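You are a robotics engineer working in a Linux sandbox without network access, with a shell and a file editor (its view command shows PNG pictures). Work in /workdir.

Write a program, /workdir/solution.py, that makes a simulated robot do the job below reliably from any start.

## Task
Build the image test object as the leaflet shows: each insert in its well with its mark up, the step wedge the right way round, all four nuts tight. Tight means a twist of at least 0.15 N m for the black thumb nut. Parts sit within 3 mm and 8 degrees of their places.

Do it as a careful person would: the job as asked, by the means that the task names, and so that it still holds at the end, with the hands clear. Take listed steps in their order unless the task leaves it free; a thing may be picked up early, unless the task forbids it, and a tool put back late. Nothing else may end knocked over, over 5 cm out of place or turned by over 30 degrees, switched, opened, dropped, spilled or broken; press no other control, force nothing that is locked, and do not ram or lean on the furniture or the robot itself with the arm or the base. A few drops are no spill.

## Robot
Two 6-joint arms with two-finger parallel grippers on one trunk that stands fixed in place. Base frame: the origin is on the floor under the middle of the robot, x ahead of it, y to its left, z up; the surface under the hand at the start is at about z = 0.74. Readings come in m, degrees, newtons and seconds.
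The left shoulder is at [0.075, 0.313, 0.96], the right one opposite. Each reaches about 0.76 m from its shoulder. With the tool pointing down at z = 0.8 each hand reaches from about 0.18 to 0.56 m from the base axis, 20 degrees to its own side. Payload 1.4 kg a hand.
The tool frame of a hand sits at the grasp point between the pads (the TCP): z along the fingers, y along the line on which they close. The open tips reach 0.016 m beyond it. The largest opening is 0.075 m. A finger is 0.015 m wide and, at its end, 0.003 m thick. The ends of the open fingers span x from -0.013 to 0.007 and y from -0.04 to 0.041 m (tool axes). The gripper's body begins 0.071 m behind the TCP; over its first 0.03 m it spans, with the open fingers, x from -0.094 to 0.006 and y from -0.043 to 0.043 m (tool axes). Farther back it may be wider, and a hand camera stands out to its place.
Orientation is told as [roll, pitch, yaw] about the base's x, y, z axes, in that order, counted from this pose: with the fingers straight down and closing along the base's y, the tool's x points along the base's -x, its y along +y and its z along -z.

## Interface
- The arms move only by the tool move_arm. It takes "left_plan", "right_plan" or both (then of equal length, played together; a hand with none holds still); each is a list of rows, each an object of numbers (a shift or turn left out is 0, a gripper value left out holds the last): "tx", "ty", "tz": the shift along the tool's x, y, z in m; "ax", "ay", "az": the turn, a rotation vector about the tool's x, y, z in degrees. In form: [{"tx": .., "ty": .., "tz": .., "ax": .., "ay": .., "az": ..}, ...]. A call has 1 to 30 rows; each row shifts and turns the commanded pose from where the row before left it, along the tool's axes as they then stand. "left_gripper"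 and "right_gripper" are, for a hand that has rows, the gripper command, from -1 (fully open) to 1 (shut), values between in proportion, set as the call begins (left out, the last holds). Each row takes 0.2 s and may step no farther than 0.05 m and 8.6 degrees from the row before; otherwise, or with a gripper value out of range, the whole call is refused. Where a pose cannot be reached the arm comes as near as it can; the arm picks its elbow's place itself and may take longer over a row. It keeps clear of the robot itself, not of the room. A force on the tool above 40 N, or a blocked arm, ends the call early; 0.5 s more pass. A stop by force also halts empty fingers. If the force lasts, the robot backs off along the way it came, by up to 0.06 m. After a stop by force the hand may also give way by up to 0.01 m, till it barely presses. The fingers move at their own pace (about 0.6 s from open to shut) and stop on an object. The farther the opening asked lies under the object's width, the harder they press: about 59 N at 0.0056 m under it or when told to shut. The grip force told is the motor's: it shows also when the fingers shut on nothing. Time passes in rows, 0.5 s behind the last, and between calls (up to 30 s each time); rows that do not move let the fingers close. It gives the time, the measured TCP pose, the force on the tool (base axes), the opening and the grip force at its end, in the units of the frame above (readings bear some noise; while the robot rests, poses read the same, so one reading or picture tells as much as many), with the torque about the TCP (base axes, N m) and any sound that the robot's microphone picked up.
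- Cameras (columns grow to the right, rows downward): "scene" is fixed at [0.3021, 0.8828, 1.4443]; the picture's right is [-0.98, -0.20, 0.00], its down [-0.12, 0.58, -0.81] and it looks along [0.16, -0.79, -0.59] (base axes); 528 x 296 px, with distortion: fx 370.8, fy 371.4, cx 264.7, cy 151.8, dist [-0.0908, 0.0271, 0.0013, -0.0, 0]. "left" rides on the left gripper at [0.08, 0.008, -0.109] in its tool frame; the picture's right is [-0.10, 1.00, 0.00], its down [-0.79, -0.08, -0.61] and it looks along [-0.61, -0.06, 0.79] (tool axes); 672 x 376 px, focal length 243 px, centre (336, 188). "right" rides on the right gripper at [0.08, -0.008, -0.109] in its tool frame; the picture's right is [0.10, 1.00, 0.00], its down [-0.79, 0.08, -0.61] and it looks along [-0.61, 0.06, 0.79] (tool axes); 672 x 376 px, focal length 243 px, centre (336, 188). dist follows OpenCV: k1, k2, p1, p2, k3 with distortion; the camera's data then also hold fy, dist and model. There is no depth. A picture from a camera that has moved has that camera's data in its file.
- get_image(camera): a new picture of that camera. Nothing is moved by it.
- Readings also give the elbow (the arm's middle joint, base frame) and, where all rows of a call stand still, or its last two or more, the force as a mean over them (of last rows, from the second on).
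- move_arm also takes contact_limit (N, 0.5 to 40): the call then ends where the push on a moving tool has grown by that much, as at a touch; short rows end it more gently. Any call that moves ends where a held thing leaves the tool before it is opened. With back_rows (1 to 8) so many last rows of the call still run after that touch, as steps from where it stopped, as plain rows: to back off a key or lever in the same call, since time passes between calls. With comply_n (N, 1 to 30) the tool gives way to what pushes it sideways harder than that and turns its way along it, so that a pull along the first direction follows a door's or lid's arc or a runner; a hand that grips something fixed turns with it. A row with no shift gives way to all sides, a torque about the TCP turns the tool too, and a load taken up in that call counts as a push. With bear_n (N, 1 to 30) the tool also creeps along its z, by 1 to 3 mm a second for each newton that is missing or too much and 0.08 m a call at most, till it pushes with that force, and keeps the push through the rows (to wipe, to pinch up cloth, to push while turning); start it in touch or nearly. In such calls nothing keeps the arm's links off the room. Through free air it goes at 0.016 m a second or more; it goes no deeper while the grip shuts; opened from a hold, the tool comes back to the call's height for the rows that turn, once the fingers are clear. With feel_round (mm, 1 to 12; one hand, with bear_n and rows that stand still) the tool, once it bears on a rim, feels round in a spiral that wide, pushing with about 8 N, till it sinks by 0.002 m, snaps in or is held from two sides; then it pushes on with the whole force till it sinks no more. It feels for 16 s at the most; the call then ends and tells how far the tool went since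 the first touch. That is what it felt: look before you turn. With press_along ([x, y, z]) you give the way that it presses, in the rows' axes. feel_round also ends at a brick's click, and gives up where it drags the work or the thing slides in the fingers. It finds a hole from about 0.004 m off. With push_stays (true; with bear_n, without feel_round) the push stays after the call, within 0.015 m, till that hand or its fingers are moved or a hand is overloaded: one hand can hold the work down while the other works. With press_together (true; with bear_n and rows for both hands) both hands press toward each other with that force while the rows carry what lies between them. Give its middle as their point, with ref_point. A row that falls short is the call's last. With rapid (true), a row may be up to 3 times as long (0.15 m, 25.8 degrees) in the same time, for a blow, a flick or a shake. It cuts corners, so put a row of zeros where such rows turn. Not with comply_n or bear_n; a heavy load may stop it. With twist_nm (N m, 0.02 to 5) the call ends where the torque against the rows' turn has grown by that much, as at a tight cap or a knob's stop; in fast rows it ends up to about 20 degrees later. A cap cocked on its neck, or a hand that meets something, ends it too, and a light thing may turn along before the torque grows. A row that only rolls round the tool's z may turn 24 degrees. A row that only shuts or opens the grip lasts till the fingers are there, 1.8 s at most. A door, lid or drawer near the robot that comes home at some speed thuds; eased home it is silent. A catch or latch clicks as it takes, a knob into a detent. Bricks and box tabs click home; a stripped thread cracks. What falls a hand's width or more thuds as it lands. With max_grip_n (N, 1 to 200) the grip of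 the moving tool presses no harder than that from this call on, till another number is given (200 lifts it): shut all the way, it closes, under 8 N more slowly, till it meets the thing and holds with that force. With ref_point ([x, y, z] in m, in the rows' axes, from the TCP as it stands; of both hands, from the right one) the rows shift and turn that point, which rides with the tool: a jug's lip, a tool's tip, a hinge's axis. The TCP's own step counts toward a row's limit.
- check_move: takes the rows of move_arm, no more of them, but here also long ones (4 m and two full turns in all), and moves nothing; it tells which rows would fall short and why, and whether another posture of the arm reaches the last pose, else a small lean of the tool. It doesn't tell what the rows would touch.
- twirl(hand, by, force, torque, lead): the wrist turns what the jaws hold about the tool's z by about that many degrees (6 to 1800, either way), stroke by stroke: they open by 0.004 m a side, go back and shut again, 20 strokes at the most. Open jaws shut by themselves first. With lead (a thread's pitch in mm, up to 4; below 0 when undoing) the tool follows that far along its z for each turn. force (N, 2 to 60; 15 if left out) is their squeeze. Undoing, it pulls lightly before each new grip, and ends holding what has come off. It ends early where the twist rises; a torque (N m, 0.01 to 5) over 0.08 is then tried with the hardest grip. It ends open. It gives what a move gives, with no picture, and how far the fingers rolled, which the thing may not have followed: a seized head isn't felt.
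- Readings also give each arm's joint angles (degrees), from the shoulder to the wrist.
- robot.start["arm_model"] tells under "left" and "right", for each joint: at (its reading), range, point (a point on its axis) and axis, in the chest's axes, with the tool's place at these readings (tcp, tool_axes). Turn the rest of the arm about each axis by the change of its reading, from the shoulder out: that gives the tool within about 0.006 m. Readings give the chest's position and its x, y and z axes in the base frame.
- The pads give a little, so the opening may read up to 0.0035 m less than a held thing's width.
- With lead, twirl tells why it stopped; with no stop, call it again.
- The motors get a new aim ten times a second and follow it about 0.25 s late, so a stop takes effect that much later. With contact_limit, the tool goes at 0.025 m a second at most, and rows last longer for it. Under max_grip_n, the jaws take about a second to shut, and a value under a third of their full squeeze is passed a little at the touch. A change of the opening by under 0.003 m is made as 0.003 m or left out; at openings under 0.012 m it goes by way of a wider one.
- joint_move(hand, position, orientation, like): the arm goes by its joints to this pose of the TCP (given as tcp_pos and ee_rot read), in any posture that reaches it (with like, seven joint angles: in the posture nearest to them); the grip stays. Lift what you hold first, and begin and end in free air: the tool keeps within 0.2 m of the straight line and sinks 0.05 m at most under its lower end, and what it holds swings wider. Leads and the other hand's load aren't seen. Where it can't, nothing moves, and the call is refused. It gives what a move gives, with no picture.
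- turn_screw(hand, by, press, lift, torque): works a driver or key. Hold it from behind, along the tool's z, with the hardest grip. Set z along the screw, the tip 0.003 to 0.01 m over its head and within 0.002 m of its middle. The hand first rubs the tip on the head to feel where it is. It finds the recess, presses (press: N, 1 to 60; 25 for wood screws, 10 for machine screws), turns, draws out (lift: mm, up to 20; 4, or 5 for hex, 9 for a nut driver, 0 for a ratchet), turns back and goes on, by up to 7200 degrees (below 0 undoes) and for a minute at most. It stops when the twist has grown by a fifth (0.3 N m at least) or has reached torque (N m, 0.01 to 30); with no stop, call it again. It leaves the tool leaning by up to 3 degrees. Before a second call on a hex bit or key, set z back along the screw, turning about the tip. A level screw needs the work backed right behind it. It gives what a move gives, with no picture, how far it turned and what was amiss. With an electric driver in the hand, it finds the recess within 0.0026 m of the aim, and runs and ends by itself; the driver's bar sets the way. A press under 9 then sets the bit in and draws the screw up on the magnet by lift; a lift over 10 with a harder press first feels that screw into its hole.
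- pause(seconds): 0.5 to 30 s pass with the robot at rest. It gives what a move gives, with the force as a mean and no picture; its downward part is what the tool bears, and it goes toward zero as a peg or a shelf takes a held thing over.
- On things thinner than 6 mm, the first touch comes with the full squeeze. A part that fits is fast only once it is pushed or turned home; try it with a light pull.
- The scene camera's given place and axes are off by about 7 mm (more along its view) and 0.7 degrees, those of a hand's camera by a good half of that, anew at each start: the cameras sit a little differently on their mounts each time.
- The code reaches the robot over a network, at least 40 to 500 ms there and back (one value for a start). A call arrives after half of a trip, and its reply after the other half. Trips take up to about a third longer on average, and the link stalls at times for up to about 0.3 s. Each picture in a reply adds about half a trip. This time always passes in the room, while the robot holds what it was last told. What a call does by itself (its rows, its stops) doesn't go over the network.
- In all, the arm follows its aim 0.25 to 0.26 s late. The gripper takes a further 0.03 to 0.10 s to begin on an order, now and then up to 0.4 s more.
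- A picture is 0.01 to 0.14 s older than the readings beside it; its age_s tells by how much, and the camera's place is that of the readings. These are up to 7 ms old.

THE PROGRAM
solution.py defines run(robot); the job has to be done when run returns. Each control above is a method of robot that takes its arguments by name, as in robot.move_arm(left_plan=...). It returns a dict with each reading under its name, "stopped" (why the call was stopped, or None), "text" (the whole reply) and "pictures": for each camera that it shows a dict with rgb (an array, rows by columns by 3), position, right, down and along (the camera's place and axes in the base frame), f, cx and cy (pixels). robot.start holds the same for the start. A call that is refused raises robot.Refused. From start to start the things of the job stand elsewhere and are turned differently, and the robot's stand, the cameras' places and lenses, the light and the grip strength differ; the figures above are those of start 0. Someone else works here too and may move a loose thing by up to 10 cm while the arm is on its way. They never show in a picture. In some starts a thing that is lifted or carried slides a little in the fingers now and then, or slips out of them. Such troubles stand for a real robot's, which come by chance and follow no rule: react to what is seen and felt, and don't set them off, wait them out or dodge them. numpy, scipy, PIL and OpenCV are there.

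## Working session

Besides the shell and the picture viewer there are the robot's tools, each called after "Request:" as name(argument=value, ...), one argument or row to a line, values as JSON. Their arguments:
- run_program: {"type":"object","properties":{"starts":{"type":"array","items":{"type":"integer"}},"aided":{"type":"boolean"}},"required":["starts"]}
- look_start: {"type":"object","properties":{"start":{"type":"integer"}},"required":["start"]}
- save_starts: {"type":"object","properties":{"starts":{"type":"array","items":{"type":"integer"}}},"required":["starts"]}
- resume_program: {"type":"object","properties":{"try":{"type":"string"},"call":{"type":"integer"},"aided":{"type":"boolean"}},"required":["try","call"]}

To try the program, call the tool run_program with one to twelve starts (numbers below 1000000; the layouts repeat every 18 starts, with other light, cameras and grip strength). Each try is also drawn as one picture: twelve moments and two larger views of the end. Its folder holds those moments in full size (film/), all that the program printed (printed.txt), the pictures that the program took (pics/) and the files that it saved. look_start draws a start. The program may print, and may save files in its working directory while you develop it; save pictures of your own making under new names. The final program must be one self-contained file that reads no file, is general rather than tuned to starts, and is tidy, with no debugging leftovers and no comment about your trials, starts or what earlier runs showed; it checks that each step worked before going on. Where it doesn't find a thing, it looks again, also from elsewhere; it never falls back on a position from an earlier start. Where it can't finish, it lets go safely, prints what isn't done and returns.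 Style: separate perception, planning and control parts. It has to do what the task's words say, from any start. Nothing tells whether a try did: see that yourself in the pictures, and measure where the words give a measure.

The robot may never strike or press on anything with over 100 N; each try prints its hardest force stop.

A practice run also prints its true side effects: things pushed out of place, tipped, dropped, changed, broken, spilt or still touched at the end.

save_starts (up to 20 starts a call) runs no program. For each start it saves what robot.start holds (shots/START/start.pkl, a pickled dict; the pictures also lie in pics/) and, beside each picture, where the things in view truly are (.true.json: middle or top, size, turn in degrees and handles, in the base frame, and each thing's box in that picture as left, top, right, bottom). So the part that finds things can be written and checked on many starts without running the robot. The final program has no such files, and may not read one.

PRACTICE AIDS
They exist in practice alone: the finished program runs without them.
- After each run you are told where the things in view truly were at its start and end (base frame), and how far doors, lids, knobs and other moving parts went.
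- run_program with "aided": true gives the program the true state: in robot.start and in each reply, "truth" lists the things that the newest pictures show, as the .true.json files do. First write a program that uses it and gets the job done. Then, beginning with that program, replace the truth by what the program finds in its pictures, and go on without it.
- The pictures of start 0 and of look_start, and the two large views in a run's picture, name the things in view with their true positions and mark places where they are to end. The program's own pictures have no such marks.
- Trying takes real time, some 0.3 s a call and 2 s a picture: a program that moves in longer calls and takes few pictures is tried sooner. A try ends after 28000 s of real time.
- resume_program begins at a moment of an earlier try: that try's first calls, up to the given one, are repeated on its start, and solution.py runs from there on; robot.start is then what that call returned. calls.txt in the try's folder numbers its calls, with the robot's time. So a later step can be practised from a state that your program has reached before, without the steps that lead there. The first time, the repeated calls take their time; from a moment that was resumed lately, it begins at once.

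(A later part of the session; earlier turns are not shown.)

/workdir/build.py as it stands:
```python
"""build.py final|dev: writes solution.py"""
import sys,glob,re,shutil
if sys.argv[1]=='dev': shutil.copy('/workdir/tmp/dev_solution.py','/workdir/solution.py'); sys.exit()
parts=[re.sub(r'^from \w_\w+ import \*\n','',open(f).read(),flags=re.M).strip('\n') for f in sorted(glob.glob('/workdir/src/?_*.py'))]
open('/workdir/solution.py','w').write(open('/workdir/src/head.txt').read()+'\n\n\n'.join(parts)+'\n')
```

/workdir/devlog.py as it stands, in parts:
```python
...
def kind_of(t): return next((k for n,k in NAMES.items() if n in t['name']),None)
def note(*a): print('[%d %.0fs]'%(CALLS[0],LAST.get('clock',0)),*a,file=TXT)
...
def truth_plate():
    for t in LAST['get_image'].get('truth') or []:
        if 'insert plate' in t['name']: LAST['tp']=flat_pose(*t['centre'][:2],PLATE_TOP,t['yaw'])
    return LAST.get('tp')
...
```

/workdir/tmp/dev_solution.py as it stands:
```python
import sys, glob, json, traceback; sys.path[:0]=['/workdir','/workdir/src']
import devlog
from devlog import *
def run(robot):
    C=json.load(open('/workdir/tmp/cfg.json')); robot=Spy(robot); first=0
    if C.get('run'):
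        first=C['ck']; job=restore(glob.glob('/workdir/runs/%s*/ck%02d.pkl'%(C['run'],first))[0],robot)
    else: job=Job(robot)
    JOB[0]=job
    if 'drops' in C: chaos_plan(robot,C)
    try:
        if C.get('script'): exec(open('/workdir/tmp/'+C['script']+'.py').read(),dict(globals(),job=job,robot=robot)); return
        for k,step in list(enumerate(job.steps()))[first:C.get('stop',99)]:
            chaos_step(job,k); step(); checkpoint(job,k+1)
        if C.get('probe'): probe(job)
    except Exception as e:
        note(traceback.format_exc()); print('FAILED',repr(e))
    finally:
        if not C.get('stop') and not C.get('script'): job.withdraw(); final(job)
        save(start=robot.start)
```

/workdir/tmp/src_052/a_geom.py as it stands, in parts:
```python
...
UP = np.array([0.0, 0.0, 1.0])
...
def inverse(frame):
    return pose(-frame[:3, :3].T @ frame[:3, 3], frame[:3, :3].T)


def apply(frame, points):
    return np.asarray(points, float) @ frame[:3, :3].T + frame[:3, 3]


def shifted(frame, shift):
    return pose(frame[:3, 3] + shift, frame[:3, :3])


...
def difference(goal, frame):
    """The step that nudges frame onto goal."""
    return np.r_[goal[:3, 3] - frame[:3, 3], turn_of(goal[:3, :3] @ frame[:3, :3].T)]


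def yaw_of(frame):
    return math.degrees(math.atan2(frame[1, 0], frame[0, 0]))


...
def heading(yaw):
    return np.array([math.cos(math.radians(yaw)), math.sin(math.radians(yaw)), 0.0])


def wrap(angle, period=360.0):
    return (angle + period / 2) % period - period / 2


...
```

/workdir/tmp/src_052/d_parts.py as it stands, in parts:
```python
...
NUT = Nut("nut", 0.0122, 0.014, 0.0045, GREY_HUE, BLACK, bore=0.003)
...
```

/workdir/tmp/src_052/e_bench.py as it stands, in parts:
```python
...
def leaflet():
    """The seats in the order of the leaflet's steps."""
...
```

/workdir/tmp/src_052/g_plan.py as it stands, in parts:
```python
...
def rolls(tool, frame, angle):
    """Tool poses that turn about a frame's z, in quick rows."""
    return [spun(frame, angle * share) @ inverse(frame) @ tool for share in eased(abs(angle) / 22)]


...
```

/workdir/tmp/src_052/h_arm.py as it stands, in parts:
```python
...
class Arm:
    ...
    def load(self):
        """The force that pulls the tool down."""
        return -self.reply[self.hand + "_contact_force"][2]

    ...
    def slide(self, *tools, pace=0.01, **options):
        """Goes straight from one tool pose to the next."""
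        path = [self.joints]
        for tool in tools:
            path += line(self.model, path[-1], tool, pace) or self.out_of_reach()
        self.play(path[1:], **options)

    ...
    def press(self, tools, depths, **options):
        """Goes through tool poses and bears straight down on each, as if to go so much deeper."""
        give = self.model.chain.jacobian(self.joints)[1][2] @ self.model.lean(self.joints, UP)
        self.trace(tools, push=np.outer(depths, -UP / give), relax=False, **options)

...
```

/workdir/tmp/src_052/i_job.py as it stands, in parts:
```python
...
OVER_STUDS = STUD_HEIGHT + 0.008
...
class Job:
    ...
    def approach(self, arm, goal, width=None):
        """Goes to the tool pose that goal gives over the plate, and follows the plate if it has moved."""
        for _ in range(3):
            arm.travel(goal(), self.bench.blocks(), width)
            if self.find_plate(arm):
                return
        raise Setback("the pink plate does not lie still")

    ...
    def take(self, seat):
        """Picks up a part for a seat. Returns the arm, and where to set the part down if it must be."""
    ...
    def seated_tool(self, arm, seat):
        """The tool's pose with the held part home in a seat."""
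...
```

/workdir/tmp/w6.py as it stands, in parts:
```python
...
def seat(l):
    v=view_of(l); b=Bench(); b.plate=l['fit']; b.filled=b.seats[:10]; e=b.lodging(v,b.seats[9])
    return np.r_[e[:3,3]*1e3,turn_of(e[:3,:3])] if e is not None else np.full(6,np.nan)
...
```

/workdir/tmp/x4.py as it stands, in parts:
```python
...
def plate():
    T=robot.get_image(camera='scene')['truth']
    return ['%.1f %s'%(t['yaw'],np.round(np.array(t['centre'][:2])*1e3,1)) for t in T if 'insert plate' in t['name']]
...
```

```bash
cd /workdir && cat > tmp/x10.py <<'EOF'
import json
C=json.load(open('/workdir/tmp/cfg.json')); rng=np.random.default_rng(C.get('seed',0))
bench=job.bench; seat=bench.seats[15+C.get('nut',0)]
def state():
    robot.get_image(camera='scene'); tp=truth_plate(); T=list(LAST['get_image'].get('truth') or [])
    ys=np.full(9,np.nan)
    def fill(T):
        for t in T:
            for i,s in enumerate(leaflet()[:9]):
                if kind_of(t) is s.kind and np.linalg.norm(apply(inverse(tp),t['centre'])-s.frame[:3,3])<.008: ys[i]=t['yaw']-yaw_of(tp)
    fill(T)
    if np.isnan(ys).any(): robot.get_image(camera=arm.hand); tp=truth_plate(); fill(LAST['get_image'].get('truth') or [])
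    return tp,ys
def show(label,a,b):
    note('X',label,'dy',' '.join('%3.0f'%wrap(v) for v in b[1]-a[1]),'dp',(difference(b[0],a[0])*MM)[[0,1,5]],'tool',((arm.tool-tool(seat.depth))[:3,3]*1e3),'tilt',difference(arm.tool,tool())[3:5],'F',arm.reply[arm.hand+'_contact_force'])
arm,_=job.take(seat)
tool0=job.seated_tool(arm,seat)
tool=lambda rise=0.: rolls(tool0(rise),bench.plate@seat.frame,-60)[-1]
high=max(OVER_STUDS-seat.frame[2,3]+NUT.height/2,seat.depth+0.009)
for name,off in C['trials']:
    job.approach(arm,lambda:tool(high))
    d=off/1000*heading(rng.uniform(0,360)); T=lambda r:shifted(tool(r),d)
    arm.slide(T(seat.depth+0.007),T(seat.depth+0.004),free=True)
    s0=state(); show('%s start d=%s'%(name,d[:2]*1e3),s0,s0)
    if name=='steps':
        for rise,dep in zip((2.5,1,-0.5,-1.5,-2,-2,-2,-2),(0,0,0,1,4,7,10,11)):
            arm.press([T(seat.depth+rise/1000)],[dep/1000]); s1=state(); show('  step %.1f %d'%(rise,dep),s0,s1); s0=s1
    else:
        arm.press([T(seat.depth+rise/1000) for rise in (2.5,1,-0.5,-1.5,-2,-2,-2,-2)],np.array([0,0,0,1,4,7,10,11])/1000)
        s1=state(); show('  press',s0,s1); s0=s1
    for k in range(2):
        down=arm.tool
        arm.press(rolls(down,bench.plate@seat.frame,30),0.0)
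        before=arm.tool; arm.slide(shifted(before,0.012*UP),pace=0.006)
        free=arm.tool[2,3]-before[2,3]>0.0043+0.001*arm.load
        if free: break
    s1=state(); show('  off %d %s'%(k,free),s0,s1)
    if not free: break
EOF
python3 build.py dev
echo '{"run":"047_start14125","ck":16,"script":"x10","trials":[["steps",0],["std",0],["std",2],["steps",2],["std",2],["std",0],["std",2]]}' > tmp/cfg.json
```

```text
(no output)
```

Request:
resume_program(
  try="047_start14125",
  call=284,
  aided=true,
)

```text
start 14125: the program ran to its end; ended at 690 s after 85 calls; force stops 0; side effects: none; picture: runs/053_start14125/film.png
truly, at the start (base frame, m): pink insert plate middle [0.485, 0.04, 0.766], turned -101.0 degrees; blue fibre insert middle [0.542, 0.288, 0.758], turned -92.0 degrees; yellow speck insert middle [0.648, 0.351, 0.758], turned -92.0 degrees; green mass insert middle [0.592, 0.221, 0.758], turned -92.0 degrees; green mass insert middle [0.646, 0.285, 0.758], turned -92.0 degrees; blue fibre insert middle [0.596, 0.353, 0.758], turned -92.0 degrees; yellow speck insert middle [0.54, 0.222, 0.758], turned -92.0 degrees; yellow speck insert middle [0.594, 0.287, 0.758], turned -92.0 degrees; green mass insert middle [0.544, 0.354, 0.758], turned -92.0 degrees; blue fibre insert middle [0.644, 0.219, 0.758], turned -92.0 degrees; step wedge middle [0.437, 0.255, 0.758], turned -2.0 degrees; clear cover plate middle [0.545, -0.176, 0.753], turned 0.0 degrees; red contrast plug middle [0.357, -0.199, 0.751], turned -97.0 degrees; white spacer middle [0.492, 0.356, 0.753], turned -92.0 degrees; white spacer middle [0.49, 0.29, 0.753], turned -92.0 degrees; white spacer middle [0.488, 0.224, 0.753], turned -92.0 degrees
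truly, at the end (base frame, m): pink insert plate middle [0.326, -0.025, 0.766], turned -91.0 degrees; blue fibre insert middle [0.365, 0.029, 0.764], turned -76.0 degrees; yellow speck insert middle [0.29, 0.031, 0.764], turned -159.0 degrees; green mass insert middle [0.363, -0.048, 0.764], turned -158.0 degrees; green mass insert middle [0.289, -0.007, 0.764], turned -166.0 degrees; blue fibre insert middle [0.288, -0.046, 0.764], turned 93.0 degrees; yellow speck insert middle [0.365, -0.009, 0.764], turned -21.0 degrees; yellow speck insert middle [0.326, -0.047, 0.764], turned -157.0 degrees; green mass insert middle [0.327, 0.029, 0.764], turned -125.0 degrees; blue fibre insert middle [0.327, -0.009, 0.764], turned -92.0 degrees; step wedge middle [0.325, -0.084, 0.764], turned -91.0 degrees; clear cover plate middle [0.326, -0.025, 0.788], turned -92.0 degrees; red contrast plug middle [0.357, -0.199, 0.751], turned -97.0 degrees; white spacer middle [0.379, -0.112, 0.77], turned 123.0 degrees; white spacer middle [0.275, 0.063, 0.77], turned -128.0 degrees; white spacer middle [0.383, 0.061, 0.77], turned -129.0 degrees
FAILED Setback('stopped in row 5 (right hand): the held thing left the tool')
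```

```bash
cd /workdir; grep -E " X |STOPPED|SOUND|held" runs/053_start14125/dev.txt | sed 's/  */ /g; s/\[ /[/g; s/ \]/]/g; s/ [0-9]*s\]/]/' | cut -c1-170
```

```text
[291] held q0.62 c0.98 s0.53 d [0.2 -0. -1.3 0. -0.8 0.]
[293] X steps start d=[-0. -0.] dy 0 0 0 0 0 0 0 0 0 dp [0. 0. 0.] tool [0.2 -0.5 3.1] tilt [0.1 0.] F [0.8, 1.0, 0.3]
[295] X step 2.5 0 dy 0 0 0 0 0 0 0 0 0 dp [0. 0. 0.] tool [-1.3 0.2 3.1] tilt [-0.3 -0.] F [-1.8, -3.5, -0.2]
[297] X step 1.0 0 dy 0 0 0 0 0 2 0 1 0 dp [0. 0. 0.] tool [0.5 0.7 0.6] tilt [0.1 0.1] F [2.1, 4.5, 2.3]
[299] X step -0.5 0 dy 0 0 0 0 0 0 0 0 0 dp [0. 0. 0.] tool [-0.3 0.9 0.9] tilt [0.1 -0.1] F [1.1, 1.9, 0.0]
[301] X step -1.5 1 dy 0 0 0 0 0 0 0 0 0 dp [0. 0. 0.] tool [0.5 0.6 0.3] tilt [0.1 -0.2] F [1.8, 2.4, 5.5]
[303] X step -2.0 4 dy 0 0 0 0 0 0 0 0 0 dp [0. 0. 0.] tool [-0.3 0.9 0.1] tilt [0.1 -0.] F [1.2, 1.4, 5.2]
[305] X step -2.0 7 dy 0 0 0 0 0 0 0 0 0 dp [0. 0. 0.] tool [0.8 0.3 0.] tilt [0.1 -0.1] F [-0.7, -0.2, 4.2]
[307] X step -2.0 10 dy 0 0 0 0 0 0 0 0 0 dp [0. 0. 0.] tool [-1. 1.1 -0.2] tilt [0.1 0.] F [0.4, -0.2, 7.4]
[309] X step -2.0 11 dy 0 0 0 0 0 0 0 0 0 dp [0. 0. 0.] tool [0.7 0.2 0.] tilt [0.1 -0.1] F [0.2, 1.4, 7.3]
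[312] X off 0 True dy 0 0 0 0 0 0 0 0 0 dp [0. 0. 0.] tool [-0.5 1.5 13.8] tilt [0.6 -0.6] F [1.4, 0.9, -0.3]
[314] held q0.77 c0.95 s0.58 d [0.7 0.1 0.9 0. -0.3 0.]
[316] X std start d=[-0. 0.] dy 0 0 0 0 0 0 0 0 0 dp [0. 0. 0.] tool [-0.4 -0.6 3.3] tilt [-0.3 -0.1] F [-1.2, -1.8, -1.3]
[318] X press dy 0 0 0 0 0 -1 0 0 0 dp [0. 1. 0.] tool [-0.6 -2.9 -2.3] tilt [-0.6 0.3] F [-1.2, -0.3, 5.0]
[321] X off 0 True dy 0 0 0 0 0 0 0 0 0 dp [0. 0. 0.] tool [0.7 -1.9 9.2] tilt [-0.2 -0.2] F [0.3, 1.1, 0.5]
[323] held q0.63 c0.98 s0.58 d [1.1 -0.1 1.5 -0.1 -0.5 -0.]
[325] X std start d=[1.9 0.5] dy 0 0 0 0 0 0 0 0 0 dp [0. 0. 0.] tool [1.9 0.3 4.1] tilt [-0.1 -0.] F [0.2, 0.0, -2.2]
[327] X press dy 0 0 0 0 0 0 0 0 0 dp [0. 0. 0.] tool [2.3 1.7 -1.9] tilt [0.2 -0.] F [-0.5, -1.1, 3.5]
[330] X off 0 True dy 0 0 0 0 0 0 0 0 0 dp [0. 0. 0.] tool [0.2 2.5 12.] tilt [0.1 0.] F [-0.8, -2.7, -0.4]
[332] held q0.74 c0.98 s0.58 d [0.8 0. -1.3 -0.1 -1.4 0.]
[334] X steps start d=[2. 0.2] dy 0 0 0 0 0 0 0 0 0 dp [0. 0. 0.] tool [2.4 -0.5 5.3] tilt [-0. -0.1] F [-0.8, -0.9, 0.0]
[336] X step 2.5 0 dy 0 0 0 0 0 0 0 0 0 dp [0. 0. 0.] tool [1.9 1.5 2.] tilt [0.2 -0.3] F [-0.5, 0.8, 1.9]
[338] X step 1.0 0 dy 0 0 0 0 0 0 0 0 0 dp [0. 0. 0.] tool [2.4 -0.9 0.7] tilt [-0.3 0.1] F [-2.5, -2.5, 0.8]
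[340] X step -0.5 0 dy 0 0 0 0 0 0 0 0 0 dp [0. 0. 0.] tool [1.2 1.5 0.2] tilt [0.2 -0.] F [-0.7, -1.1, 0.3]
[342] X step -1.5 1 dy 0 0 0 0 0 0 0 0 0 dp [0. 0. 0.] tool [3.4 0.4 -0.9] tilt [0.1 -0.2] F [-3.1, -3.1, 1.6]
[344] X step -2.0 4 dy 0 0 0 0 0 0 0 0 0 dp [0. 0. 0.] tool [1.3 1.9 -1.] tilt [0.2 -0.1] F [-0.3, -1.1, 3.9]
[346] X step -2.0 7 dy 0 0 0 0 0 0 0 0 0 dp [0. 0. 0.] tool [2.8 0.5 -0.9] tilt [0. -0.3] F [-2.2, -2.1, 2.7]
[348] X step -2.0 10 dy 0 0 0 0 0 0 0 0 0 dp [0. 0. 0.] tool [1.2 1.9 -1.2] tilt [0.2 -0.1] F [-1.3, -3.1, 4.7]
[350] X step -2.0 11 dy 0 0 0 0 0 0 0 0 0 dp [0. 0. 0.] tool [3.2 0.9 -0.7] tilt [0.3 -0.1] F [1.6, 3.4, 4.1]
[353] X off 0 True dy 0 0 0 0 0 0 0 0 0 dp [0. 0. 0.] tool [1. 4. 11.5] tilt [0.7 -0.2] F [1.5, 1.6, 0.7]
[355] held q0.74 c0.99 s0.58 d [0.6 -0.1 -1.1 -0.1 -0.5 -0.]
[357] X std start d=[0.8 -1.8] dy 0 0 0 0 0 0 0 0 0 dp [0. 0. 0.] tool [0.9 -1.7 7.] tilt [0. -0.] F [-1.7, -2.5, -0.8]
[359] X press dy 0 0 0 0 0 0 0 0 0 dp [0. 0. 0.] tool [1.9 -0.9 -0.7] tilt [0.3 -0.3] F [-1.2, -2.4, 5.2]
[362] X off 0 True dy 16 0 0 -2 7 2 7 2 -1 dp [0. 0. 0.] tool [-0.9 3.7 9.9] tilt [1.5 -0.4] F [-0.1, -0.7, 0.7]
[364] held q0.73 c0.98 s0.63 d [1.5 0.5 1.2 0.1 -0.7 0.]
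[366] X std start d=[0. -0.] dy 0 0 0 0 0 0 0 0 0 dp [0. 0. 0.] tool [-0.5 -0.6 4.3] tilt [-0.2 0.] F [-3.4, -5.5, -1.0]
[368] X press dy 0 0 0 0 0 0 0 0 0 dp [0. 0. 0.] tool [1.2 0.7 -2.9] tilt [0.4 -0.1] F [1.2, 1.6, 6.4]
[369] STOPPED stopped in row 5 (right hand): the held thing left the tool; the commanded pose is now the measured one
h_arm.Setback: stopped in row 5 (right hand): the held thing left the tool
```

```bash
cd /workdir && echo '{}' > tmp/cfg.json && python3 build.py final && cmp solution.py tmp/solution_052.py && echo same && python3 -c "
s=[70002+2017*k for k in list(range(12,18))+list(range(120,126))]
print(s,[x%18 for x in s])"
```

```text
same
[94206, 96223, 98240, 100257, 102274, 104291, 312042, 314059, 316076, 318093, 320110, 322127] [12, 13, 14, 15, 16, 17, 12, 13, 14, 15, 16, 17]
```

Request:
run_program(
  starts=[94206,96223,98240,100257,102274,104291,312042,314059,316076,318093,320110,322127],
)

```text
start 94206: the program ran to its end; ended at 1287 s after 606 calls; force stops 0; side effects: none; picture: runs/054_start94206/film.png
truly, at the start (base frame, m): pink insert plate middle [0.477, 0.081, 0.766], turned 33.0 degrees; blue fibre insert middle [0.545, 0.336, 0.758], turned -90.0 degrees; yellow speck insert middle [0.65, 0.402, 0.758], turned -90.0 degrees; green mass insert middle [0.597, 0.27, 0.758], turned -90.0 degrees; green mass insert middle [0.649, 0.336, 0.758], turned -90.0 degrees; blue fibre insert middle [0.598, 0.402, 0.758], turned -90.0 degrees; yellow speck insert middle [0.545, 0.27, 0.758], turned -90.0 degrees; yellow speck insert middle [0.597, 0.336, 0.758], turned -90.0 degrees; green mass insert middle [0.546, 0.402, 0.758], turned -90.0 degrees; blue fibre insert middle [0.649, 0.27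, 0.758], turned -90.0 degrees; step wedge middle [0.441, 0.301, 0.758], turned 0.0 degrees; clear cover plate middle [0.545, -0.126, 0.753], turned 0.0 degrees; red contrast plug middle [0.42, -0.255, 0.755], turned 78.0 degrees; white spacer middle [0.494, 0.403, 0.753], turned -90.0 degrees; white spacer middle [0.493, 0.337, 0.753], turned -90.0 degrees; white spacer middle [0.493, 0.271, 0.753], turned -90.0 degrees
truly, at the end (base frame, m): pink insert plate middle [0.31, -0.002, 0.766], turned 93.0 degrees; blue fibre insert middle [0.274, -0.058, 0.764], turned -86.0 degrees; yellow speck insert middle [0.35, -0.054, 0.764], turned -119.0 degrees; green mass insert middle [0.271, 0.018, 0.764], turned -157.0 degrees; green mass insert middle [0.349, -0.016, 0.764], turned -144.0 degrees; blue fibre insert middle [0.347, 0.021, 0.764], turned -85.0 degrees; yellow speck insert middle [0.272, -0.019, 0.764], turned 172.0 degrees; yellow speck insert middle [0.309, 0.02, 0.764], turned 163.0 degrees; green mass insert middle [0.312, -0.056, 0.764], turned -161.0 degrees; blue fibre insert middle [0.311, -0.019, 0.764], turned -83.0 degrees; step wedge middle [0.307, 0.057, 0.764], turned 93.0 degrees; clear cover plate middle [0.31, -0.002, 0.788], turned 92.0 degrees; red contrast plug middle [0.309, -0.002, 0.795], turned 111.0 degrees; white spacer middle [0.361, 0.086, 0.77], turned -144.0 degrees; white spacer middle [0.253, 0.082, 0.77], turned -160.0 degrees; white spacer middle [0.368, -0.086, 0.77], turned -144.0 degrees
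Trying again: stopped in row 9 (left hand): the held thing left the tool.
Trying again: the spacer is not where it was.
Trying again: the red plug is not where it was.
The test object is built and its nuts are tight.

start 96223: the program ran to its end; ended at 1321 s after 626 calls; force stops 0; side effects: none; picture: runs/054_start96223/film.png
truly, at the start (base frame, m): pink insert plate middle [0.485, 0.04, 0.766], turned -101.0 degrees; blue fibre insert middle [0.542, 0.288, 0.758], turned -92.0 degrees; yellow speck insert middle [0.648, 0.351, 0.758], turned -92.0 degrees; green mass insert middle [0.592, 0.221, 0.758], turned -92.0 degrees; green mass insert middle [0.646, 0.285, 0.758], turned -92.0 degrees; blue fibre insert middle [0.596, 0.353, 0.758], turned -92.0 degrees; yellow speck insert middle [0.54, 0.222, 0.758], turned -92.0 degrees; yellow speck insert middle [0.594, 0.287, 0.758], turned -92.0 degrees; green mass insert middle [0.544, 0.354, 0.758], turned -92.0 degrees; blue fibre insert middle [0.644, 0.219, 0.758], turned -92.0 degrees; step wedge middle [0.437, 0.255, 0.758], turned -2.0 degrees; clear cover plate middle [0.545, -0.176, 0.753], turned 0.0 degrees; red contrast plug middle [0.357, -0.199, 0.751], turned -97.0 degrees; white spacer middle [0.492, 0.356, 0.753], turned -92.0 degrees; white spacer middle [0.49, 0.29, 0.753], turned -92.0 degrees; white spacer middle [0.488, 0.224, 0.753], turned -92.0 degrees
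truly, at the end (base frame, m): pink insert plate middle [0.322, -0.026, 0.766], turned -88.0 degrees; blue fibre insert middle [0.358, 0.028, 0.764], turned -95.0 degrees; yellow speck insert middle [0.283, 0.027, 0.764], turned -154.0 degrees; green mass insert middle [0.361, -0.047, 0.764], turned -161.0 degrees; green mass insert middle [0.283, -0.011, 0.764], turned -168.0 degrees; blue fibre insert middle [0.284, -0.049, 0.764], turned -95.0 degrees; yellow speck insert middle [0.36, -0.009, 0.764], turned -5.0 degrees; yellow speck insert middle [0.323, -0.049, 0.764], turned -13.0 degrees; green mass insert middle [0.32, 0.028, 0.764], turned -121.0 degrees; blue fibre insert middle [0.322, -0.01, 0.764], turned -87.0 degrees; step wedge middle [0.324, -0.085, 0.764], turned -89.0 degrees; clear cover plate middle [0.322, -0.027, 0.788], turned 92.0 degrees; red contrast plug middle [0.321, -0.027, 0.795], turned -65.0 degrees; white spacer middle [0.27, -0.114, 0.77], turned -162.0 degrees; white spacer middle [0.378, -0.111, 0.77], turned 126.0 degrees; white spacer middle [0.266, 0.058, 0.77], turned -124.0 degrees
Trying again: the nut did not go in.
Trying again: the red plug is not where it was.
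The test object is built and its nuts are tight.

start 98240: the program ran to its end; ended at 1327 s after 594 calls; force stops 0; side effects: none; picture: runs/054_start98240/film.png
truly, at the start (base frame, m): pink insert plate middle [0.454, -0.053, 0.766], turned 90.0 degrees; blue fibre insert middle [0.545, 0.19, 0.758], turned -90.0 degrees; yellow speck insert middle [0.649, 0.256, 0.758], turned -90.0 degrees; green mass insert middle [0.597, 0.124, 0.758], turned -90.0 degrees; green mass insert middle [0.649, 0.19, 0.758], turned -90.0 degrees; blue fibre insert middle [0.597, 0.256, 0.758], turned -90.0 degrees; yellow speck insert middle [0.545, 0.124, 0.758], turned -90.0 degrees; yellow speck insert middle [0.597, 0.19, 0.758], turned -90.0 degrees; green mass insert middle [0.545, 0.256, 0.758], turned -90.0 degrees; blue fibre insert middle [0.649, 0.124, 0.758], turned -90.0 degrees; step wedge middle [0.441, 0.154, 0.758], turned 0.0 degrees; clear cover plate middle [0.545, -0.276, 0.753], turned 0.0 degrees; red contrast plug middle [0.392, -0.306, 0.751], turned -173.0 degrees; white spacer middle [0.493, 0.256, 0.753], turned -90.0 degrees; white spacer middle [0.493, 0.19, 0.753], turned -90.0 degrees; white spacer middle [0.493, 0.124, 0.753], turned -90.0 degrees
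truly, at the end (base frame, m): pink insert plate middle [0.327, 0.005, 0.766], turned 100.0 degrees; blue fibre insert middle [0.299, -0.055, 0.764], turned -79.0 degrees; yellow speck insert middle [0.373, -0.042, 0.764], turned -119.0 degrees; green mass insert middle [0.286, 0.02, 0.764], turned -156.0 degrees; green mass insert middle [0.367, -0.005, 0.764], turned -159.0 degrees; blue fibre insert middle [0.361, 0.033, 0.764], turned -80.0 degrees; yellow speck insert middle [0.292, -0.018, 0.764], turned -45.0 degrees; yellow speck insert middle [0.323, 0.026, 0.764], turned -117.0 degrees; green mass insert middle [0.336, -0.049, 0.764], turned -83.0 degrees; blue fibre insert middle [0.33, -0.012, 0.764], turned -84.0 degrees; step wedge middle [0.317, 0.063, 0.764], turned 100.0 degrees; clear cover plate middle [0.327, 0.004, 0.788], turned -80.0 degrees; red contrast plug middle [0.327, 0.004, 0.795], turned -127.0 degrees; white spacer middle [0.366, 0.099, 0.77], turned -134.0 degrees; white spacer middle [0.259, 0.08, 0.77], turned -152.0 degrees; white spacer middle [0.395, -0.07, 0.77], turned -153.0 degrees
The test object is built and its nuts are tight.

start 100257: the program ran to its end; ended at 1261 s after 608 calls; force stops 0; side effects: none; picture: runs/054_start100257/film.png
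truly, at the start (base frame, m): pink insert plate middle [0.494, -0.076, 0.766], turned -93.0 degrees; blue fibre insert middle [0.545, 0.19, 0.758], turned -90.0 degrees; yellow speck insert middle [0.649, 0.256, 0.758], turned -90.0 degrees; green mass insert middle [0.597, 0.124, 0.758], turned -90.0 degrees; green mass insert middle [0.649, 0.19, 0.758], turned -90.0 degrees; blue fibre insert middle [0.597, 0.256, 0.758], turned -90.0 degrees; yellow speck insert middle [0.545, 0.124, 0.758], turned -90.0 degrees; yellow speck insert middle [0.597, 0.19, 0.758], turned -90.0 degrees; green mass insert middle [0.545, 0.256, 0.758], turned -90.0 degrees; blue fibre insert middle [0.649, 0.124, 0.758], turned -90.0 degrees; step wedge middle [0.441, 0.154, 0.758], turned 0.0 degrees; clear cover plate middle [0.545, -0.281, 0.753], turned -3.0 degrees; red contrast plug middle [0.307, -0.36, 0.751], turned -179.0 degrees; white spacer middle [0.493, 0.256, 0.753], turned -90.0 degrees; white spacer middle [0.493, 0.19, 0.753], turned -90.0 degrees; white spacer middle [0.493, 0.124, 0.753], turned -90.0 degrees
truly, at the end (base frame, m): pink insert plate middle [0.33, -0.008, 0.766], turned -83.0 degrees; blue fibre insert middle [0.361, 0.051, 0.764], turned -80.0 degrees; yellow speck insert middle [0.286, 0.042, 0.764], turned -156.0 degrees; green mass insert middle [0.37, -0.025, 0.764], turned -149.0 degrees; green mass insert middle [0.29, 0.004, 0.764], turned -153.0 degrees; blue fibre insert middle [0.295, -0.034, 0.764], turned 96.0 degrees; yellow speck insert middle [0.366, 0.013, 0.764], turned -157.0 degrees; yellow speck insert middle [0.332, -0.029, 0.764], turned -151.0 degrees; green mass insert middle [0.324, 0.047, 0.764], turned 133.0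 degrees; blue fibre insert middle [0.328, 0.009, 0.764], turned -80.0 degrees; step wedge middle [0.336, -0.066, 0.764], turned -84.0 degrees; clear cover plate middle [0.33, -0.008, 0.788], turned -84.0 degrees; red contrast plug middle [0.33, -0.009, 0.795], turned -121.0 degrees; white spacer middle [0.286, -0.1, 0.77], turned -156.0 degrees; white spacer middle [0.393, -0.087, 0.77], turned -97.0 degrees; white spacer middle [0.266, 0.071, 0.77], turned -136.0 degrees
The test object is built and its nuts are tight.

start 102274: the program ran to its end; ended at 1336 s after 629 calls; force stops 0; side effects: none; picture: runs/054_start102274/film.png
truly, at the start (base frame, m): pink insert plate middle [0.508, 0.04, 0.766], turned -106.0 degrees; blue fibre insert middle [0.549, 0.284, 0.758], turned -89.0 degrees; yellow speck insert middle [0.652, 0.351, 0.758], turned -89.0 degrees; green mass insert middle [0.602, 0.218, 0.758], turned -89.0 degrees; green mass insert middle [0.653, 0.285, 0.758], turned -89.0 degrees; blue fibre insert middle [0.6, 0.35, 0.758], turned -89.0 degrees; yellow speck insert middle [0.55, 0.218, 0.758], turned -89.0 degrees; yellow speck insert middle [0.601, 0.284, 0.758], turned -89.0 degrees; green mass insert middle [0.548, 0.35, 0.758], turned -89.0 degrees; blue fibre insert middle [0.654, 0.219, 0.758], turned -89.0 degrees; step wedge middle [0.445, 0.246, 0.758], turned 1.0 degrees; clear cover plate middle [0.545, -0.176, 0.753], turned 0.0 degrees; red contrast plug middle [0.33, -0.315, 0.751], turned 53.0 degrees; white spacer middle [0.496, 0.349, 0.753], turned -89.0 degrees; white spacer middle [0.497, 0.283, 0.753], turned -89.0 degrees; white spacer middle [0.498, 0.217, 0.753], turned -89.0 degrees
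truly, at the end (base frame, m): pink insert plate middle [0.349, -0.004, 0.766], turned -75.0 degrees; blue fibre insert middle [0.372, 0.057, 0.764], turned -74.0 degrees; yellow speck insert middle [0.299, 0.038, 0.764], turned 140.0 degrees; green mass insert middle [0.392, -0.017, 0.764], turned -130.0 degrees; green mass insert middle [0.308, 0.001, 0.764], turned -147.0 degrees; blue fibre insert middle [0.319, -0.035, 0.764], turned 103.0 degrees; yellow speck insert middle [0.382, 0.021, 0.764], turned -3.0 degrees; green mass insert middle [0.336, 0.048, 0.764], turned -163.0 degrees; blue fibre insert middle [0.345, 0.011, 0.764], turned -68.0 degrees; step wedge middle [0.365, -0.061, 0.764], turned -75.0 degrees; clear cover plate middle [0.349, -0.005, 0.788], turned 105.0 degrees; red contrast plug middle [0.349, -0.006, 0.795], turned 104.0 degrees; white spacer middle [0.32, -0.102, 0.77], turned 161.0 degrees; white spacer middle [0.424, -0.074, 0.77], turned -164.0 degrees; white spacer middle [0.275, 0.064, 0.77], turned -125.0 degrees; white spacer middle [0.379, 0.092, 0.77], turned -106.0 degrees
Trying again: the blue insert is not where it was.
Trying again: the spacer is not where it was.
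Trying again: the nut is not where it was.
Trying again: no nut can be reached.
Trying again: no nut can be reached.
The test object is built and its nuts are tight.

start 104291: the program ran to its end; ended at 1182 s after 572 calls; force stops 0; side effects: none; picture: runs/054_start104291/film.png
truly, at the start (base frame, m): pink insert plate middle [0.491, 0.016, 0.766], turned 161.0 degrees; blue fibre insert middle [0.545, 0.24, 0.758], turned -90.0 degrees; yellow speck insert middle [0.649, 0.306, 0.758], turned -90.0 degrees; green mass insert middle [0.597, 0.174, 0.758], turned -90.0 degrees; green mass insert middle [0.649, 0.24, 0.758], turned -90.0 degrees; blue fibre insert middle [0.597, 0.306, 0.758], turned -90.0 degrees; yellow speck insert middle [0.545, 0.174, 0.758], turned -90.0 degrees; yellow speck insert middle [0.597, 0.24, 0.758], turned -90.0 degrees; green mass insert middle [0.545, 0.306, 0.758], turned -90.0 degrees; blue fibre insert middle [0.649, 0.174, 0.758], turned -90.0 degrees; step wedge middle [0.441, 0.204, 0.758], turned 0.0 degrees; clear cover plate middle [0.537, -0.2, 0.753], turned 0.0 degrees; red contrast plug middle [0.357, -0.276, 0.751], turned 29.0 degrees; white spacer middle [0.493, 0.306, 0.753], turned -90.0 degrees; white spacer middle [0.493, 0.24, 0.753], turned -90.0 degrees; white spacer middle [0.493, 0.174, 0.753], turned -90.0 degrees
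truly, at the end (base frame, m): pink insert plate middle [0.347, 0.001, 0.766], turned 104.0 degrees; blue fibre insert middle [0.323, -0.06, 0.764], turned 109.0 degrees; yellow speck insert middle [0.396, -0.043, 0.764], turned -113.0 degrees; green mass insert middle [0.304, 0.014, 0.764], turned -150.0 degrees; green mass insert middle [0.388, -0.005, 0.764], turned -165.0 degrees; blue fibre insert middle [0.378, 0.031, 0.764], turned -78.0 degrees; yellow speck insert middle [0.313, -0.024, 0.764], turned -178.0 degrees; yellow speck insert middle [0.341, 0.022, 0.764], turned 176.0 degrees; green mass insert middle [0.359, -0.051, 0.764], turned 140.0 degrees; blue fibre insert middle [0.351, -0.014, 0.764], turned -77.0 degrees; step wedge middle [0.333, 0.059, 0.764], turned 103.0 degrees; clear cover plate middle [0.346, 0.002, 0.788], turned 104.0 degrees; red contrast plug middle [0.345, 0.001, 0.795], turned 79.0 degrees; white spacer middle [0.379, 0.097, 0.77], turned -112.0 degrees; white spacer middle [0.274, 0.072, 0.77], turned -149.0 degrees; white spacer middle [0.315, -0.096, 0.77], turned -94.0 degrees
Trying again: the nut is not where it was.
The test object is built and its nuts are tight.

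start 312042: the program ran to its end; ended at 1291 s after 607 calls; force stops 0; side effects: none; picture: runs/054_start312042/film.png
truly, at the start (base frame, m): pink insert plate middle [0.477, 0.081, 0.766], turned 33.0 degrees; blue fibre insert middle [0.545, 0.336, 0.758], turned -90.0 degrees; yellow speck insert middle [0.65, 0.402, 0.758], turned -90.0 degrees; green mass insert middle [0.597, 0.27, 0.758], turned -90.0 degrees; green mass insert middle [0.649, 0.336, 0.758], turned -90.0 degrees; blue fibre insert middle [0.598, 0.402, 0.758], turned -90.0 degrees; yellow speck insert middle [0.545, 0.27, 0.758], turned -90.0 degrees; yellow speck insert middle [0.597, 0.336, 0.758], turned -90.0 degrees; green mass insert middle [0.546, 0.402, 0.758], turned -90.0 degrees; blue fibre insert middle [0.649, 0.27, 0.758], turned -90.0 degrees; step wedge middle [0.441, 0.301, 0.758], turned 0.0 degrees; clear cover plate middle [0.545, -0.126, 0.753], turned 0.0 degrees; red contrast plug middle [0.42, -0.255, 0.755], turned 78.0 degrees; white spacer middle [0.494, 0.403, 0.753], turned -90.0 degrees; white spacer middle [0.493, 0.337, 0.753], turned -90.0 degrees; white spacer middle [0.493, 0.271, 0.753], turned -90.0 degrees
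truly, at the end (base frame, m): pink insert plate middle [0.318, -0.006, 0.766], turned 93.0 degrees; blue fibre insert middle [0.282, -0.062, 0.764], turned -88.0 degrees; yellow speck insert middle [0.359, -0.057, 0.764], turned -118.0 degrees; green mass insert middle [0.278, 0.014, 0.764], turned -178.0 degrees; green mass insert middle [0.357, -0.019, 0.764], turned -164.0 degrees; blue fibre insert middle [0.355, 0.018, 0.764], turned -85.0 degrees; yellow speck insert middle [0.281, -0.024, 0.764], turned 169.0 degrees; yellow speck insert middle [0.317, 0.016, 0.764], turned 163.0 degrees; green mass insert middle [0.32, -0.06, 0.764], turned -180.0 degrees; blue fibre insert middle [0.319, -0.022, 0.764], turned -90.0 degrees; step wedge middle [0.315, 0.053, 0.764], turned 93.0 degrees; clear cover plate middle [0.318, -0.006, 0.788], turned 93.0 degrees; red contrast plug middle [0.318, -0.005, 0.795], turned 83.0 degrees; white spacer middle [0.368, 0.082, 0.77], turned -145.0 degrees; white spacer middle [0.26, 0.078, 0.77], turned -142.0 degrees; white spacer middle [0.376, -0.089, 0.77], turned -104.0 degrees
Trying again: the blue insert is not where it was.
Trying again: the yellow insert is not home in its seat.
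The test object is built and its nuts are tight.

start 314059: the program ran to its end; ended at 1226 s after 576 calls; force stops 0; side effects: none; picture: runs/054_start314059/film.png
truly, at the start (base frame, m): pink insert plate middle [0.485, 0.04, 0.766], turned -101.0 degrees; blue fibre insert middle [0.542, 0.288, 0.758], turned -92.0 degrees; yellow speck insert middle [0.648, 0.351, 0.758], turned -92.0 degrees; green mass insert middle [0.592, 0.221, 0.758], turned -92.0 degrees; green mass insert middle [0.646, 0.285, 0.758], turned -92.0 degrees; blue fibre insert middle [0.596, 0.353, 0.758], turned -92.0 degrees; yellow speck insert middle [0.54, 0.222, 0.758], turned -92.0 degrees; yellow speck insert middle [0.594, 0.287, 0.758], turned -92.0 degrees; green mass insert middle [0.544, 0.354, 0.758], turned -92.0 degrees; blue fibre insert middle [0.644, 0.219, 0.758], turned -92.0 degrees; step wedge middle [0.437, 0.255, 0.758], turned -2.0 degrees; clear cover plate middle [0.545, -0.176, 0.753], turned 0.0 degrees; red contrast plug middle [0.357, -0.199, 0.751], turned -97.0 degrees; white spacer middle [0.492, 0.356, 0.753], turned -92.0 degrees; white spacer middle [0.49, 0.29, 0.753], turned -92.0 degrees; white spacer middle [0.488, 0.224, 0.753], turned -92.0 degrees
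truly, at the end (base frame, m): pink insert plate middle [0.332, -0.018, 0.766], turned -96.0 degrees; blue fibre insert middle [0.376, 0.032, 0.764], turned -94.0 degrees; yellow speck insert middle [0.3, 0.04, 0.764], turned -171.0 degrees; green mass insert middle [0.367, -0.044, 0.764], turned -24.0 degrees; green mass insert middle [0.296, 0.002, 0.764], turned 169.0 degrees; blue fibre insert middle [0.292, -0.035, 0.764], turned -104.0 degrees; yellow speck insert middle [0.372, -0.006, 0.764], turned 115.0 degrees; yellow speck insert middle [0.33, -0.04, 0.764], turned -25.0 degrees; green mass insert middle [0.338, 0.036, 0.764], turned -129.0 degrees; blue fibre insert middle [0.334, -0.002, 0.764], turned -97.0 degrees; step wedge middle [0.326, -0.077, 0.764], turned -96.0 degrees; clear cover plate middle [0.332, -0.019, 0.788], turned -96.0 degrees; red contrast plug middle [0.331, -0.019, 0.795], turned -85.0 degrees; white spacer middle [0.269, -0.098, 0.77], turned -170.0 degrees; white spacer middle [0.376, -0.11, 0.77], turned 174.0 degrees; white spacer middle [0.288, 0.074, 0.77], turned -133.0 degrees
The test object is built and its nuts are tight.

start 316076: the program ran to its end; ended at 1324 s after 606 calls; force stops 0; side effects: none; picture: runs/054_start316076/film.png
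truly, at the start (base frame, m): pink insert plate middle [0.454, -0.053, 0.766], turned 90.0 degrees; blue fibre insert middle [0.545, 0.19, 0.758], turned -90.0 degrees; yellow speck insert middle [0.649, 0.256, 0.758], turned -90.0 degrees; green mass insert middle [0.597, 0.124, 0.758], turned -90.0 degrees; green mass insert middle [0.649, 0.19, 0.758], turned -90.0 degrees; blue fibre insert middle [0.597, 0.256, 0.758], turned -90.0 degrees; yellow speck insert middle [0.545, 0.124, 0.758], turned -90.0 degrees; yellow speck insert middle [0.597, 0.19, 0.758], turned -90.0 degrees; green mass insert middle [0.545, 0.256, 0.758], turned -90.0 degrees; blue fibre insert middle [0.649, 0.124, 0.758], turned -90.0 degrees; step wedge middle [0.441, 0.154, 0.758], turned 0.0 degrees; clear cover plate middle [0.545, -0.276, 0.753], turned 0.0 degrees; red contrast plug middle [0.392, -0.306, 0.751], turned -173.0 degrees; white spacer middle [0.493, 0.256, 0.753], turned -90.0 degrees; white spacer middle [0.493, 0.19, 0.753], turned -90.0 degrees; white spacer middle [0.493, 0.124, 0.753], turned -90.0 degrees
truly, at the end (base frame, m): pink insert plate middle [0.327, 0.015, 0.766], turned 100.0 degrees; blue fibre insert middle [0.299, -0.046, 0.764], turned -82.0 degrees; yellow speck insert middle [0.375, -0.032, 0.764], turned -119.0 degrees; green mass insert middle [0.286, 0.029, 0.764], turned -152.0 degrees; green mass insert middle [0.368, 0.005, 0.764], turned -155.0 degrees; blue fibre insert middle [0.361, 0.043, 0.764], turned -75.0 degrees; yellow speck insert middle [0.293, -0.008, 0.764], turned -116.0 degrees; yellow speck insert middle [0.324, 0.036, 0.764], turned 172.0 degrees; green mass insert middle [0.337, -0.039, 0.764], turned -84.0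 degrees; blue fibre insert middle [0.33, -0.001, 0.764], turned -71.0 degrees; step wedge middle [0.316, 0.073, 0.764], turned 100.0 degrees; clear cover plate middle [0.328, 0.014, 0.788], turned -80.0 degrees; red contrast plug middle [0.328, 0.014, 0.796], turned -126.0 degrees; white spacer middle [0.366, 0.108, 0.77], turned -116.0 degrees; white spacer middle [0.26, 0.09, 0.77], turned -116.0 degrees; white spacer middle [0.395, -0.061, 0.77], turned -115.0 degrees
The test object is built and its nuts are tight.

start 318093: the program ran to its end; ended at 1237 s after 590 calls; force stops 0; side effects: none; picture: runs/054_start318093/film.png
truly, at the start (base frame, m): pink insert plate middle [0.494, -0.076, 0.766], turned -93.0 degrees; blue fibre insert middle [0.545, 0.19, 0.758], turned -90.0 degrees; yellow speck insert middle [0.649, 0.256, 0.758], turned -90.0 degrees; green mass insert middle [0.597, 0.124, 0.758], turned -90.0 degrees; green mass insert middle [0.649, 0.19, 0.758], turned -90.0 degrees; blue fibre insert middle [0.597, 0.256, 0.758], turned -90.0 degrees; yellow speck insert middle [0.545, 0.124, 0.758], turned -90.0 degrees; yellow speck insert middle [0.597, 0.19, 0.758], turned -90.0 degrees; green mass insert middle [0.545, 0.256, 0.758], turned -90.0 degrees; blue fibre insert middle [0.649, 0.124, 0.758], turned -90.0 degrees; step wedge middle [0.441, 0.154, 0.758], turned 0.0 degrees; clear cover plate middle [0.545, -0.281, 0.753], turned -3.0 degrees; red contrast plug middle [0.307, -0.36, 0.751], turned -179.0 degrees; white spacer middle [0.493, 0.256, 0.753], turned -90.0 degrees; white spacer middle [0.493, 0.19, 0.753], turned -90.0 degrees; white spacer middle [0.493, 0.124, 0.753], turned -90.0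 degrees
truly, at the end (base frame, m): pink insert plate middle [0.324, -0.006, 0.766], turned -80.0 degrees; blue fibre insert middle [0.352, 0.054, 0.764], turned -75.0 degrees; yellow speck insert middle [0.278, 0.041, 0.764], turned -151.0 degrees; green mass insert middle [0.366, -0.021, 0.764], turned -152.0 degrees; green mass insert middle [0.284, 0.004, 0.764], turned -165.0 degrees; blue fibre insert middle [0.29, -0.034, 0.764], turned 87.0 degrees; yellow speck insert middle [0.359, 0.017, 0.764], turned -154.0 degrees; yellow speck insert middle [0.327, -0.027, 0.764], turned -164.0 degrees; green mass insert middle [0.315, 0.048, 0.764], turned 132.0 degrees; blue fibre insert middle [0.322, 0.011, 0.764], turned -79.0 degrees; step wedge middle [0.334, -0.064, 0.764], turned -81.0 degrees; clear cover plate middle [0.324, -0.005, 0.788], turned -80.0 degrees; red contrast plug middle [0.325, -0.005, 0.795], turned -116.0 degrees; white spacer middle [0.284, -0.1, 0.77], turned -152.0 degrees; white spacer middle [0.392, -0.081, 0.77], turned -112.0 degrees; white spacer middle [0.257, 0.07, 0.77], turned -136.0 degrees
The test object is built and its nuts are tight.

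start 320110: the program ran to its end; ended at 1512 s after 622 calls; force stops 0; side effects: none; picture: runs/054_start320110/film.png
truly, at the start (base frame, m): pink insert plate middle [0.508, 0.04, 0.766], turned -106.0 degrees; blue fibre insert middle [0.549, 0.284, 0.758], turned -89.0 degrees; yellow speck insert middle [0.652, 0.351, 0.758], turned -89.0 degrees; green mass insert middle [0.602, 0.218, 0.758], turned -89.0 degrees; green mass insert middle [0.653, 0.285, 0.758], turned -89.0 degrees; blue fibre insert middle [0.6, 0.35, 0.758], turned -89.0 degrees; yellow speck insert middle [0.55, 0.218, 0.758], turned -89.0 degrees; yellow speck insert middle [0.601, 0.284, 0.758], turned -89.0 degrees; green mass insert middle [0.548, 0.35, 0.758], turned -89.0 degrees; blue fibre insert middle [0.654, 0.219, 0.758], turned -89.0 degrees; step wedge middle [0.445, 0.246, 0.758], turned 1.0 degrees; clear cover plate middle [0.545, -0.176, 0.753], turned 0.0 degrees; red contrast plug middle [0.33, -0.315, 0.751], turned 53.0 degrees; white spacer middle [0.496, 0.349, 0.753], turned -89.0 degrees; white spacer middle [0.497, 0.283, 0.753], turned -89.0 degrees; white spacer middle [0.498, 0.217, 0.753], turned -89.0 degrees
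truly, at the end (base frame, m): pink insert plate middle [0.35, -0.004, 0.766], turned -86.0 degrees; blue fibre insert middle [0.384, 0.053, 0.764], turned -86.0 degrees; yellow speck insert middle [0.308, 0.047, 0.764], turned -156.0 degrees; green mass insert middle [0.389, -0.023, 0.764], turned -125.0 degrees; green mass insert middle [0.311, 0.009, 0.764], turned -157.0 degrees; blue fibre insert middle [0.314, -0.028, 0.764], turned 95.0 degrees; yellow speck insert middle [0.387, 0.015, 0.764], turned -11.0 degrees; yellow speck insert middle [0.352, -0.025, 0.764], turned -85.0 degrees; green mass insert middle [0.346, 0.05, 0.764], turned 170.0 degrees; blue fibre insert middle [0.348, 0.012, 0.764], turned -98.0 degrees; step wedge middle [0.355, -0.063, 0.764], turned -86.0 degrees; clear cover plate middle [0.35, -0.003, 0.788], turned 94.0 degrees; red contrast plug middle [0.35, -0.004, 0.795], turned 94.0 degrees; white spacer middle [0.302, -0.094, 0.77], turned 172.0 degrees; white spacer middle [0.41, -0.086, 0.77], turned -136.0 degrees; white spacer middle [0.29, 0.079, 0.77], turned -120.0 degrees
Trying again: the yellow insert cannot be put in as it is held.
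Trying again: the green insert did not go in.
The test object is built and its nuts are tight.

start 322127: the program ran to its end; ended at 1254 s after 589 calls; force stops 0; side effects: none; picture: runs/054_start322127/film.png
truly, at the start (base frame, m): pink insert plate middle [0.491, 0.016, 0.766], turned 161.0 degrees; blue fibre insert middle [0.545, 0.24, 0.758], turned -90.0 degrees; yellow speck insert middle [0.649, 0.306, 0.758], turned -90.0 degrees; green mass insert middle [0.597, 0.174, 0.758], turned -90.0 degrees; green mass insert middle [0.649, 0.24, 0.758], turned -90.0 degrees; blue fibre insert middle [0.597, 0.306, 0.758], turned -90.0 degrees; yellow speck insert middle [0.545, 0.174, 0.758], turned -90.0 degrees; yellow speck insert middle [0.597, 0.24, 0.758], turned -90.0 degrees; green mass insert middle [0.545, 0.306, 0.758], turned -90.0 degrees; blue fibre insert middle [0.649, 0.174, 0.758], turned -90.0 degrees; step wedge middle [0.441, 0.204, 0.758], turned 0.0 degrees; clear cover plate middle [0.537, -0.2, 0.753], turned 0.0 degrees; red contrast plug middle [0.357, -0.276, 0.751], turned 29.0 degrees; white spacer middle [0.493, 0.306, 0.753], turned -90.0 degrees; white spacer middle [0.493, 0.24, 0.753], turned -90.0 degrees; white spacer middle [0.493, 0.174, 0.753], turned -90.0 degrees
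truly, at the end (base frame, m): pink insert plate middle [0.351, -0.005, 0.766], turned 103.0 degrees; blue fibre insert middle [0.326, -0.066, 0.764], turned 103.0 degrees; yellow speck insert middle [0.399, -0.049, 0.764], turned -113.0 degrees; green mass insert middle [0.308, 0.007, 0.764], turned -149.0 degrees; green mass insert middle [0.391, -0.012, 0.764], turned -165.0 degrees; blue fibre insert middle [0.382, 0.025, 0.764], turned 100.0 degrees; yellow speck insert middle [0.316, -0.029, 0.764], turned 173.0 degrees; yellow speck insert middle [0.345, 0.016, 0.764], turned 176.0 degrees; green mass insert middle [0.362, -0.058, 0.764], turned -150.0 degrees; blue fibre insert middle [0.354, -0.021, 0.764], turned -77.0 degrees; step wedge middle [0.338, 0.052, 0.764], turned 103.0 degrees; clear cover plate middle [0.35, -0.006, 0.788], turned 102.0 degrees; red contrast plug middle [0.35, -0.006, 0.795], turned 79.0 degrees; white spacer middle [0.384, 0.09, 0.77], turned -115.0 degrees; white spacer middle [0.278, 0.067, 0.77], turned 122.0 degrees; white spacer middle [0.316, -0.101, 0.77], turned -95.0 degrees
Trying again: the spacer did not go in.
The test object is built and its nuts are tight.
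```

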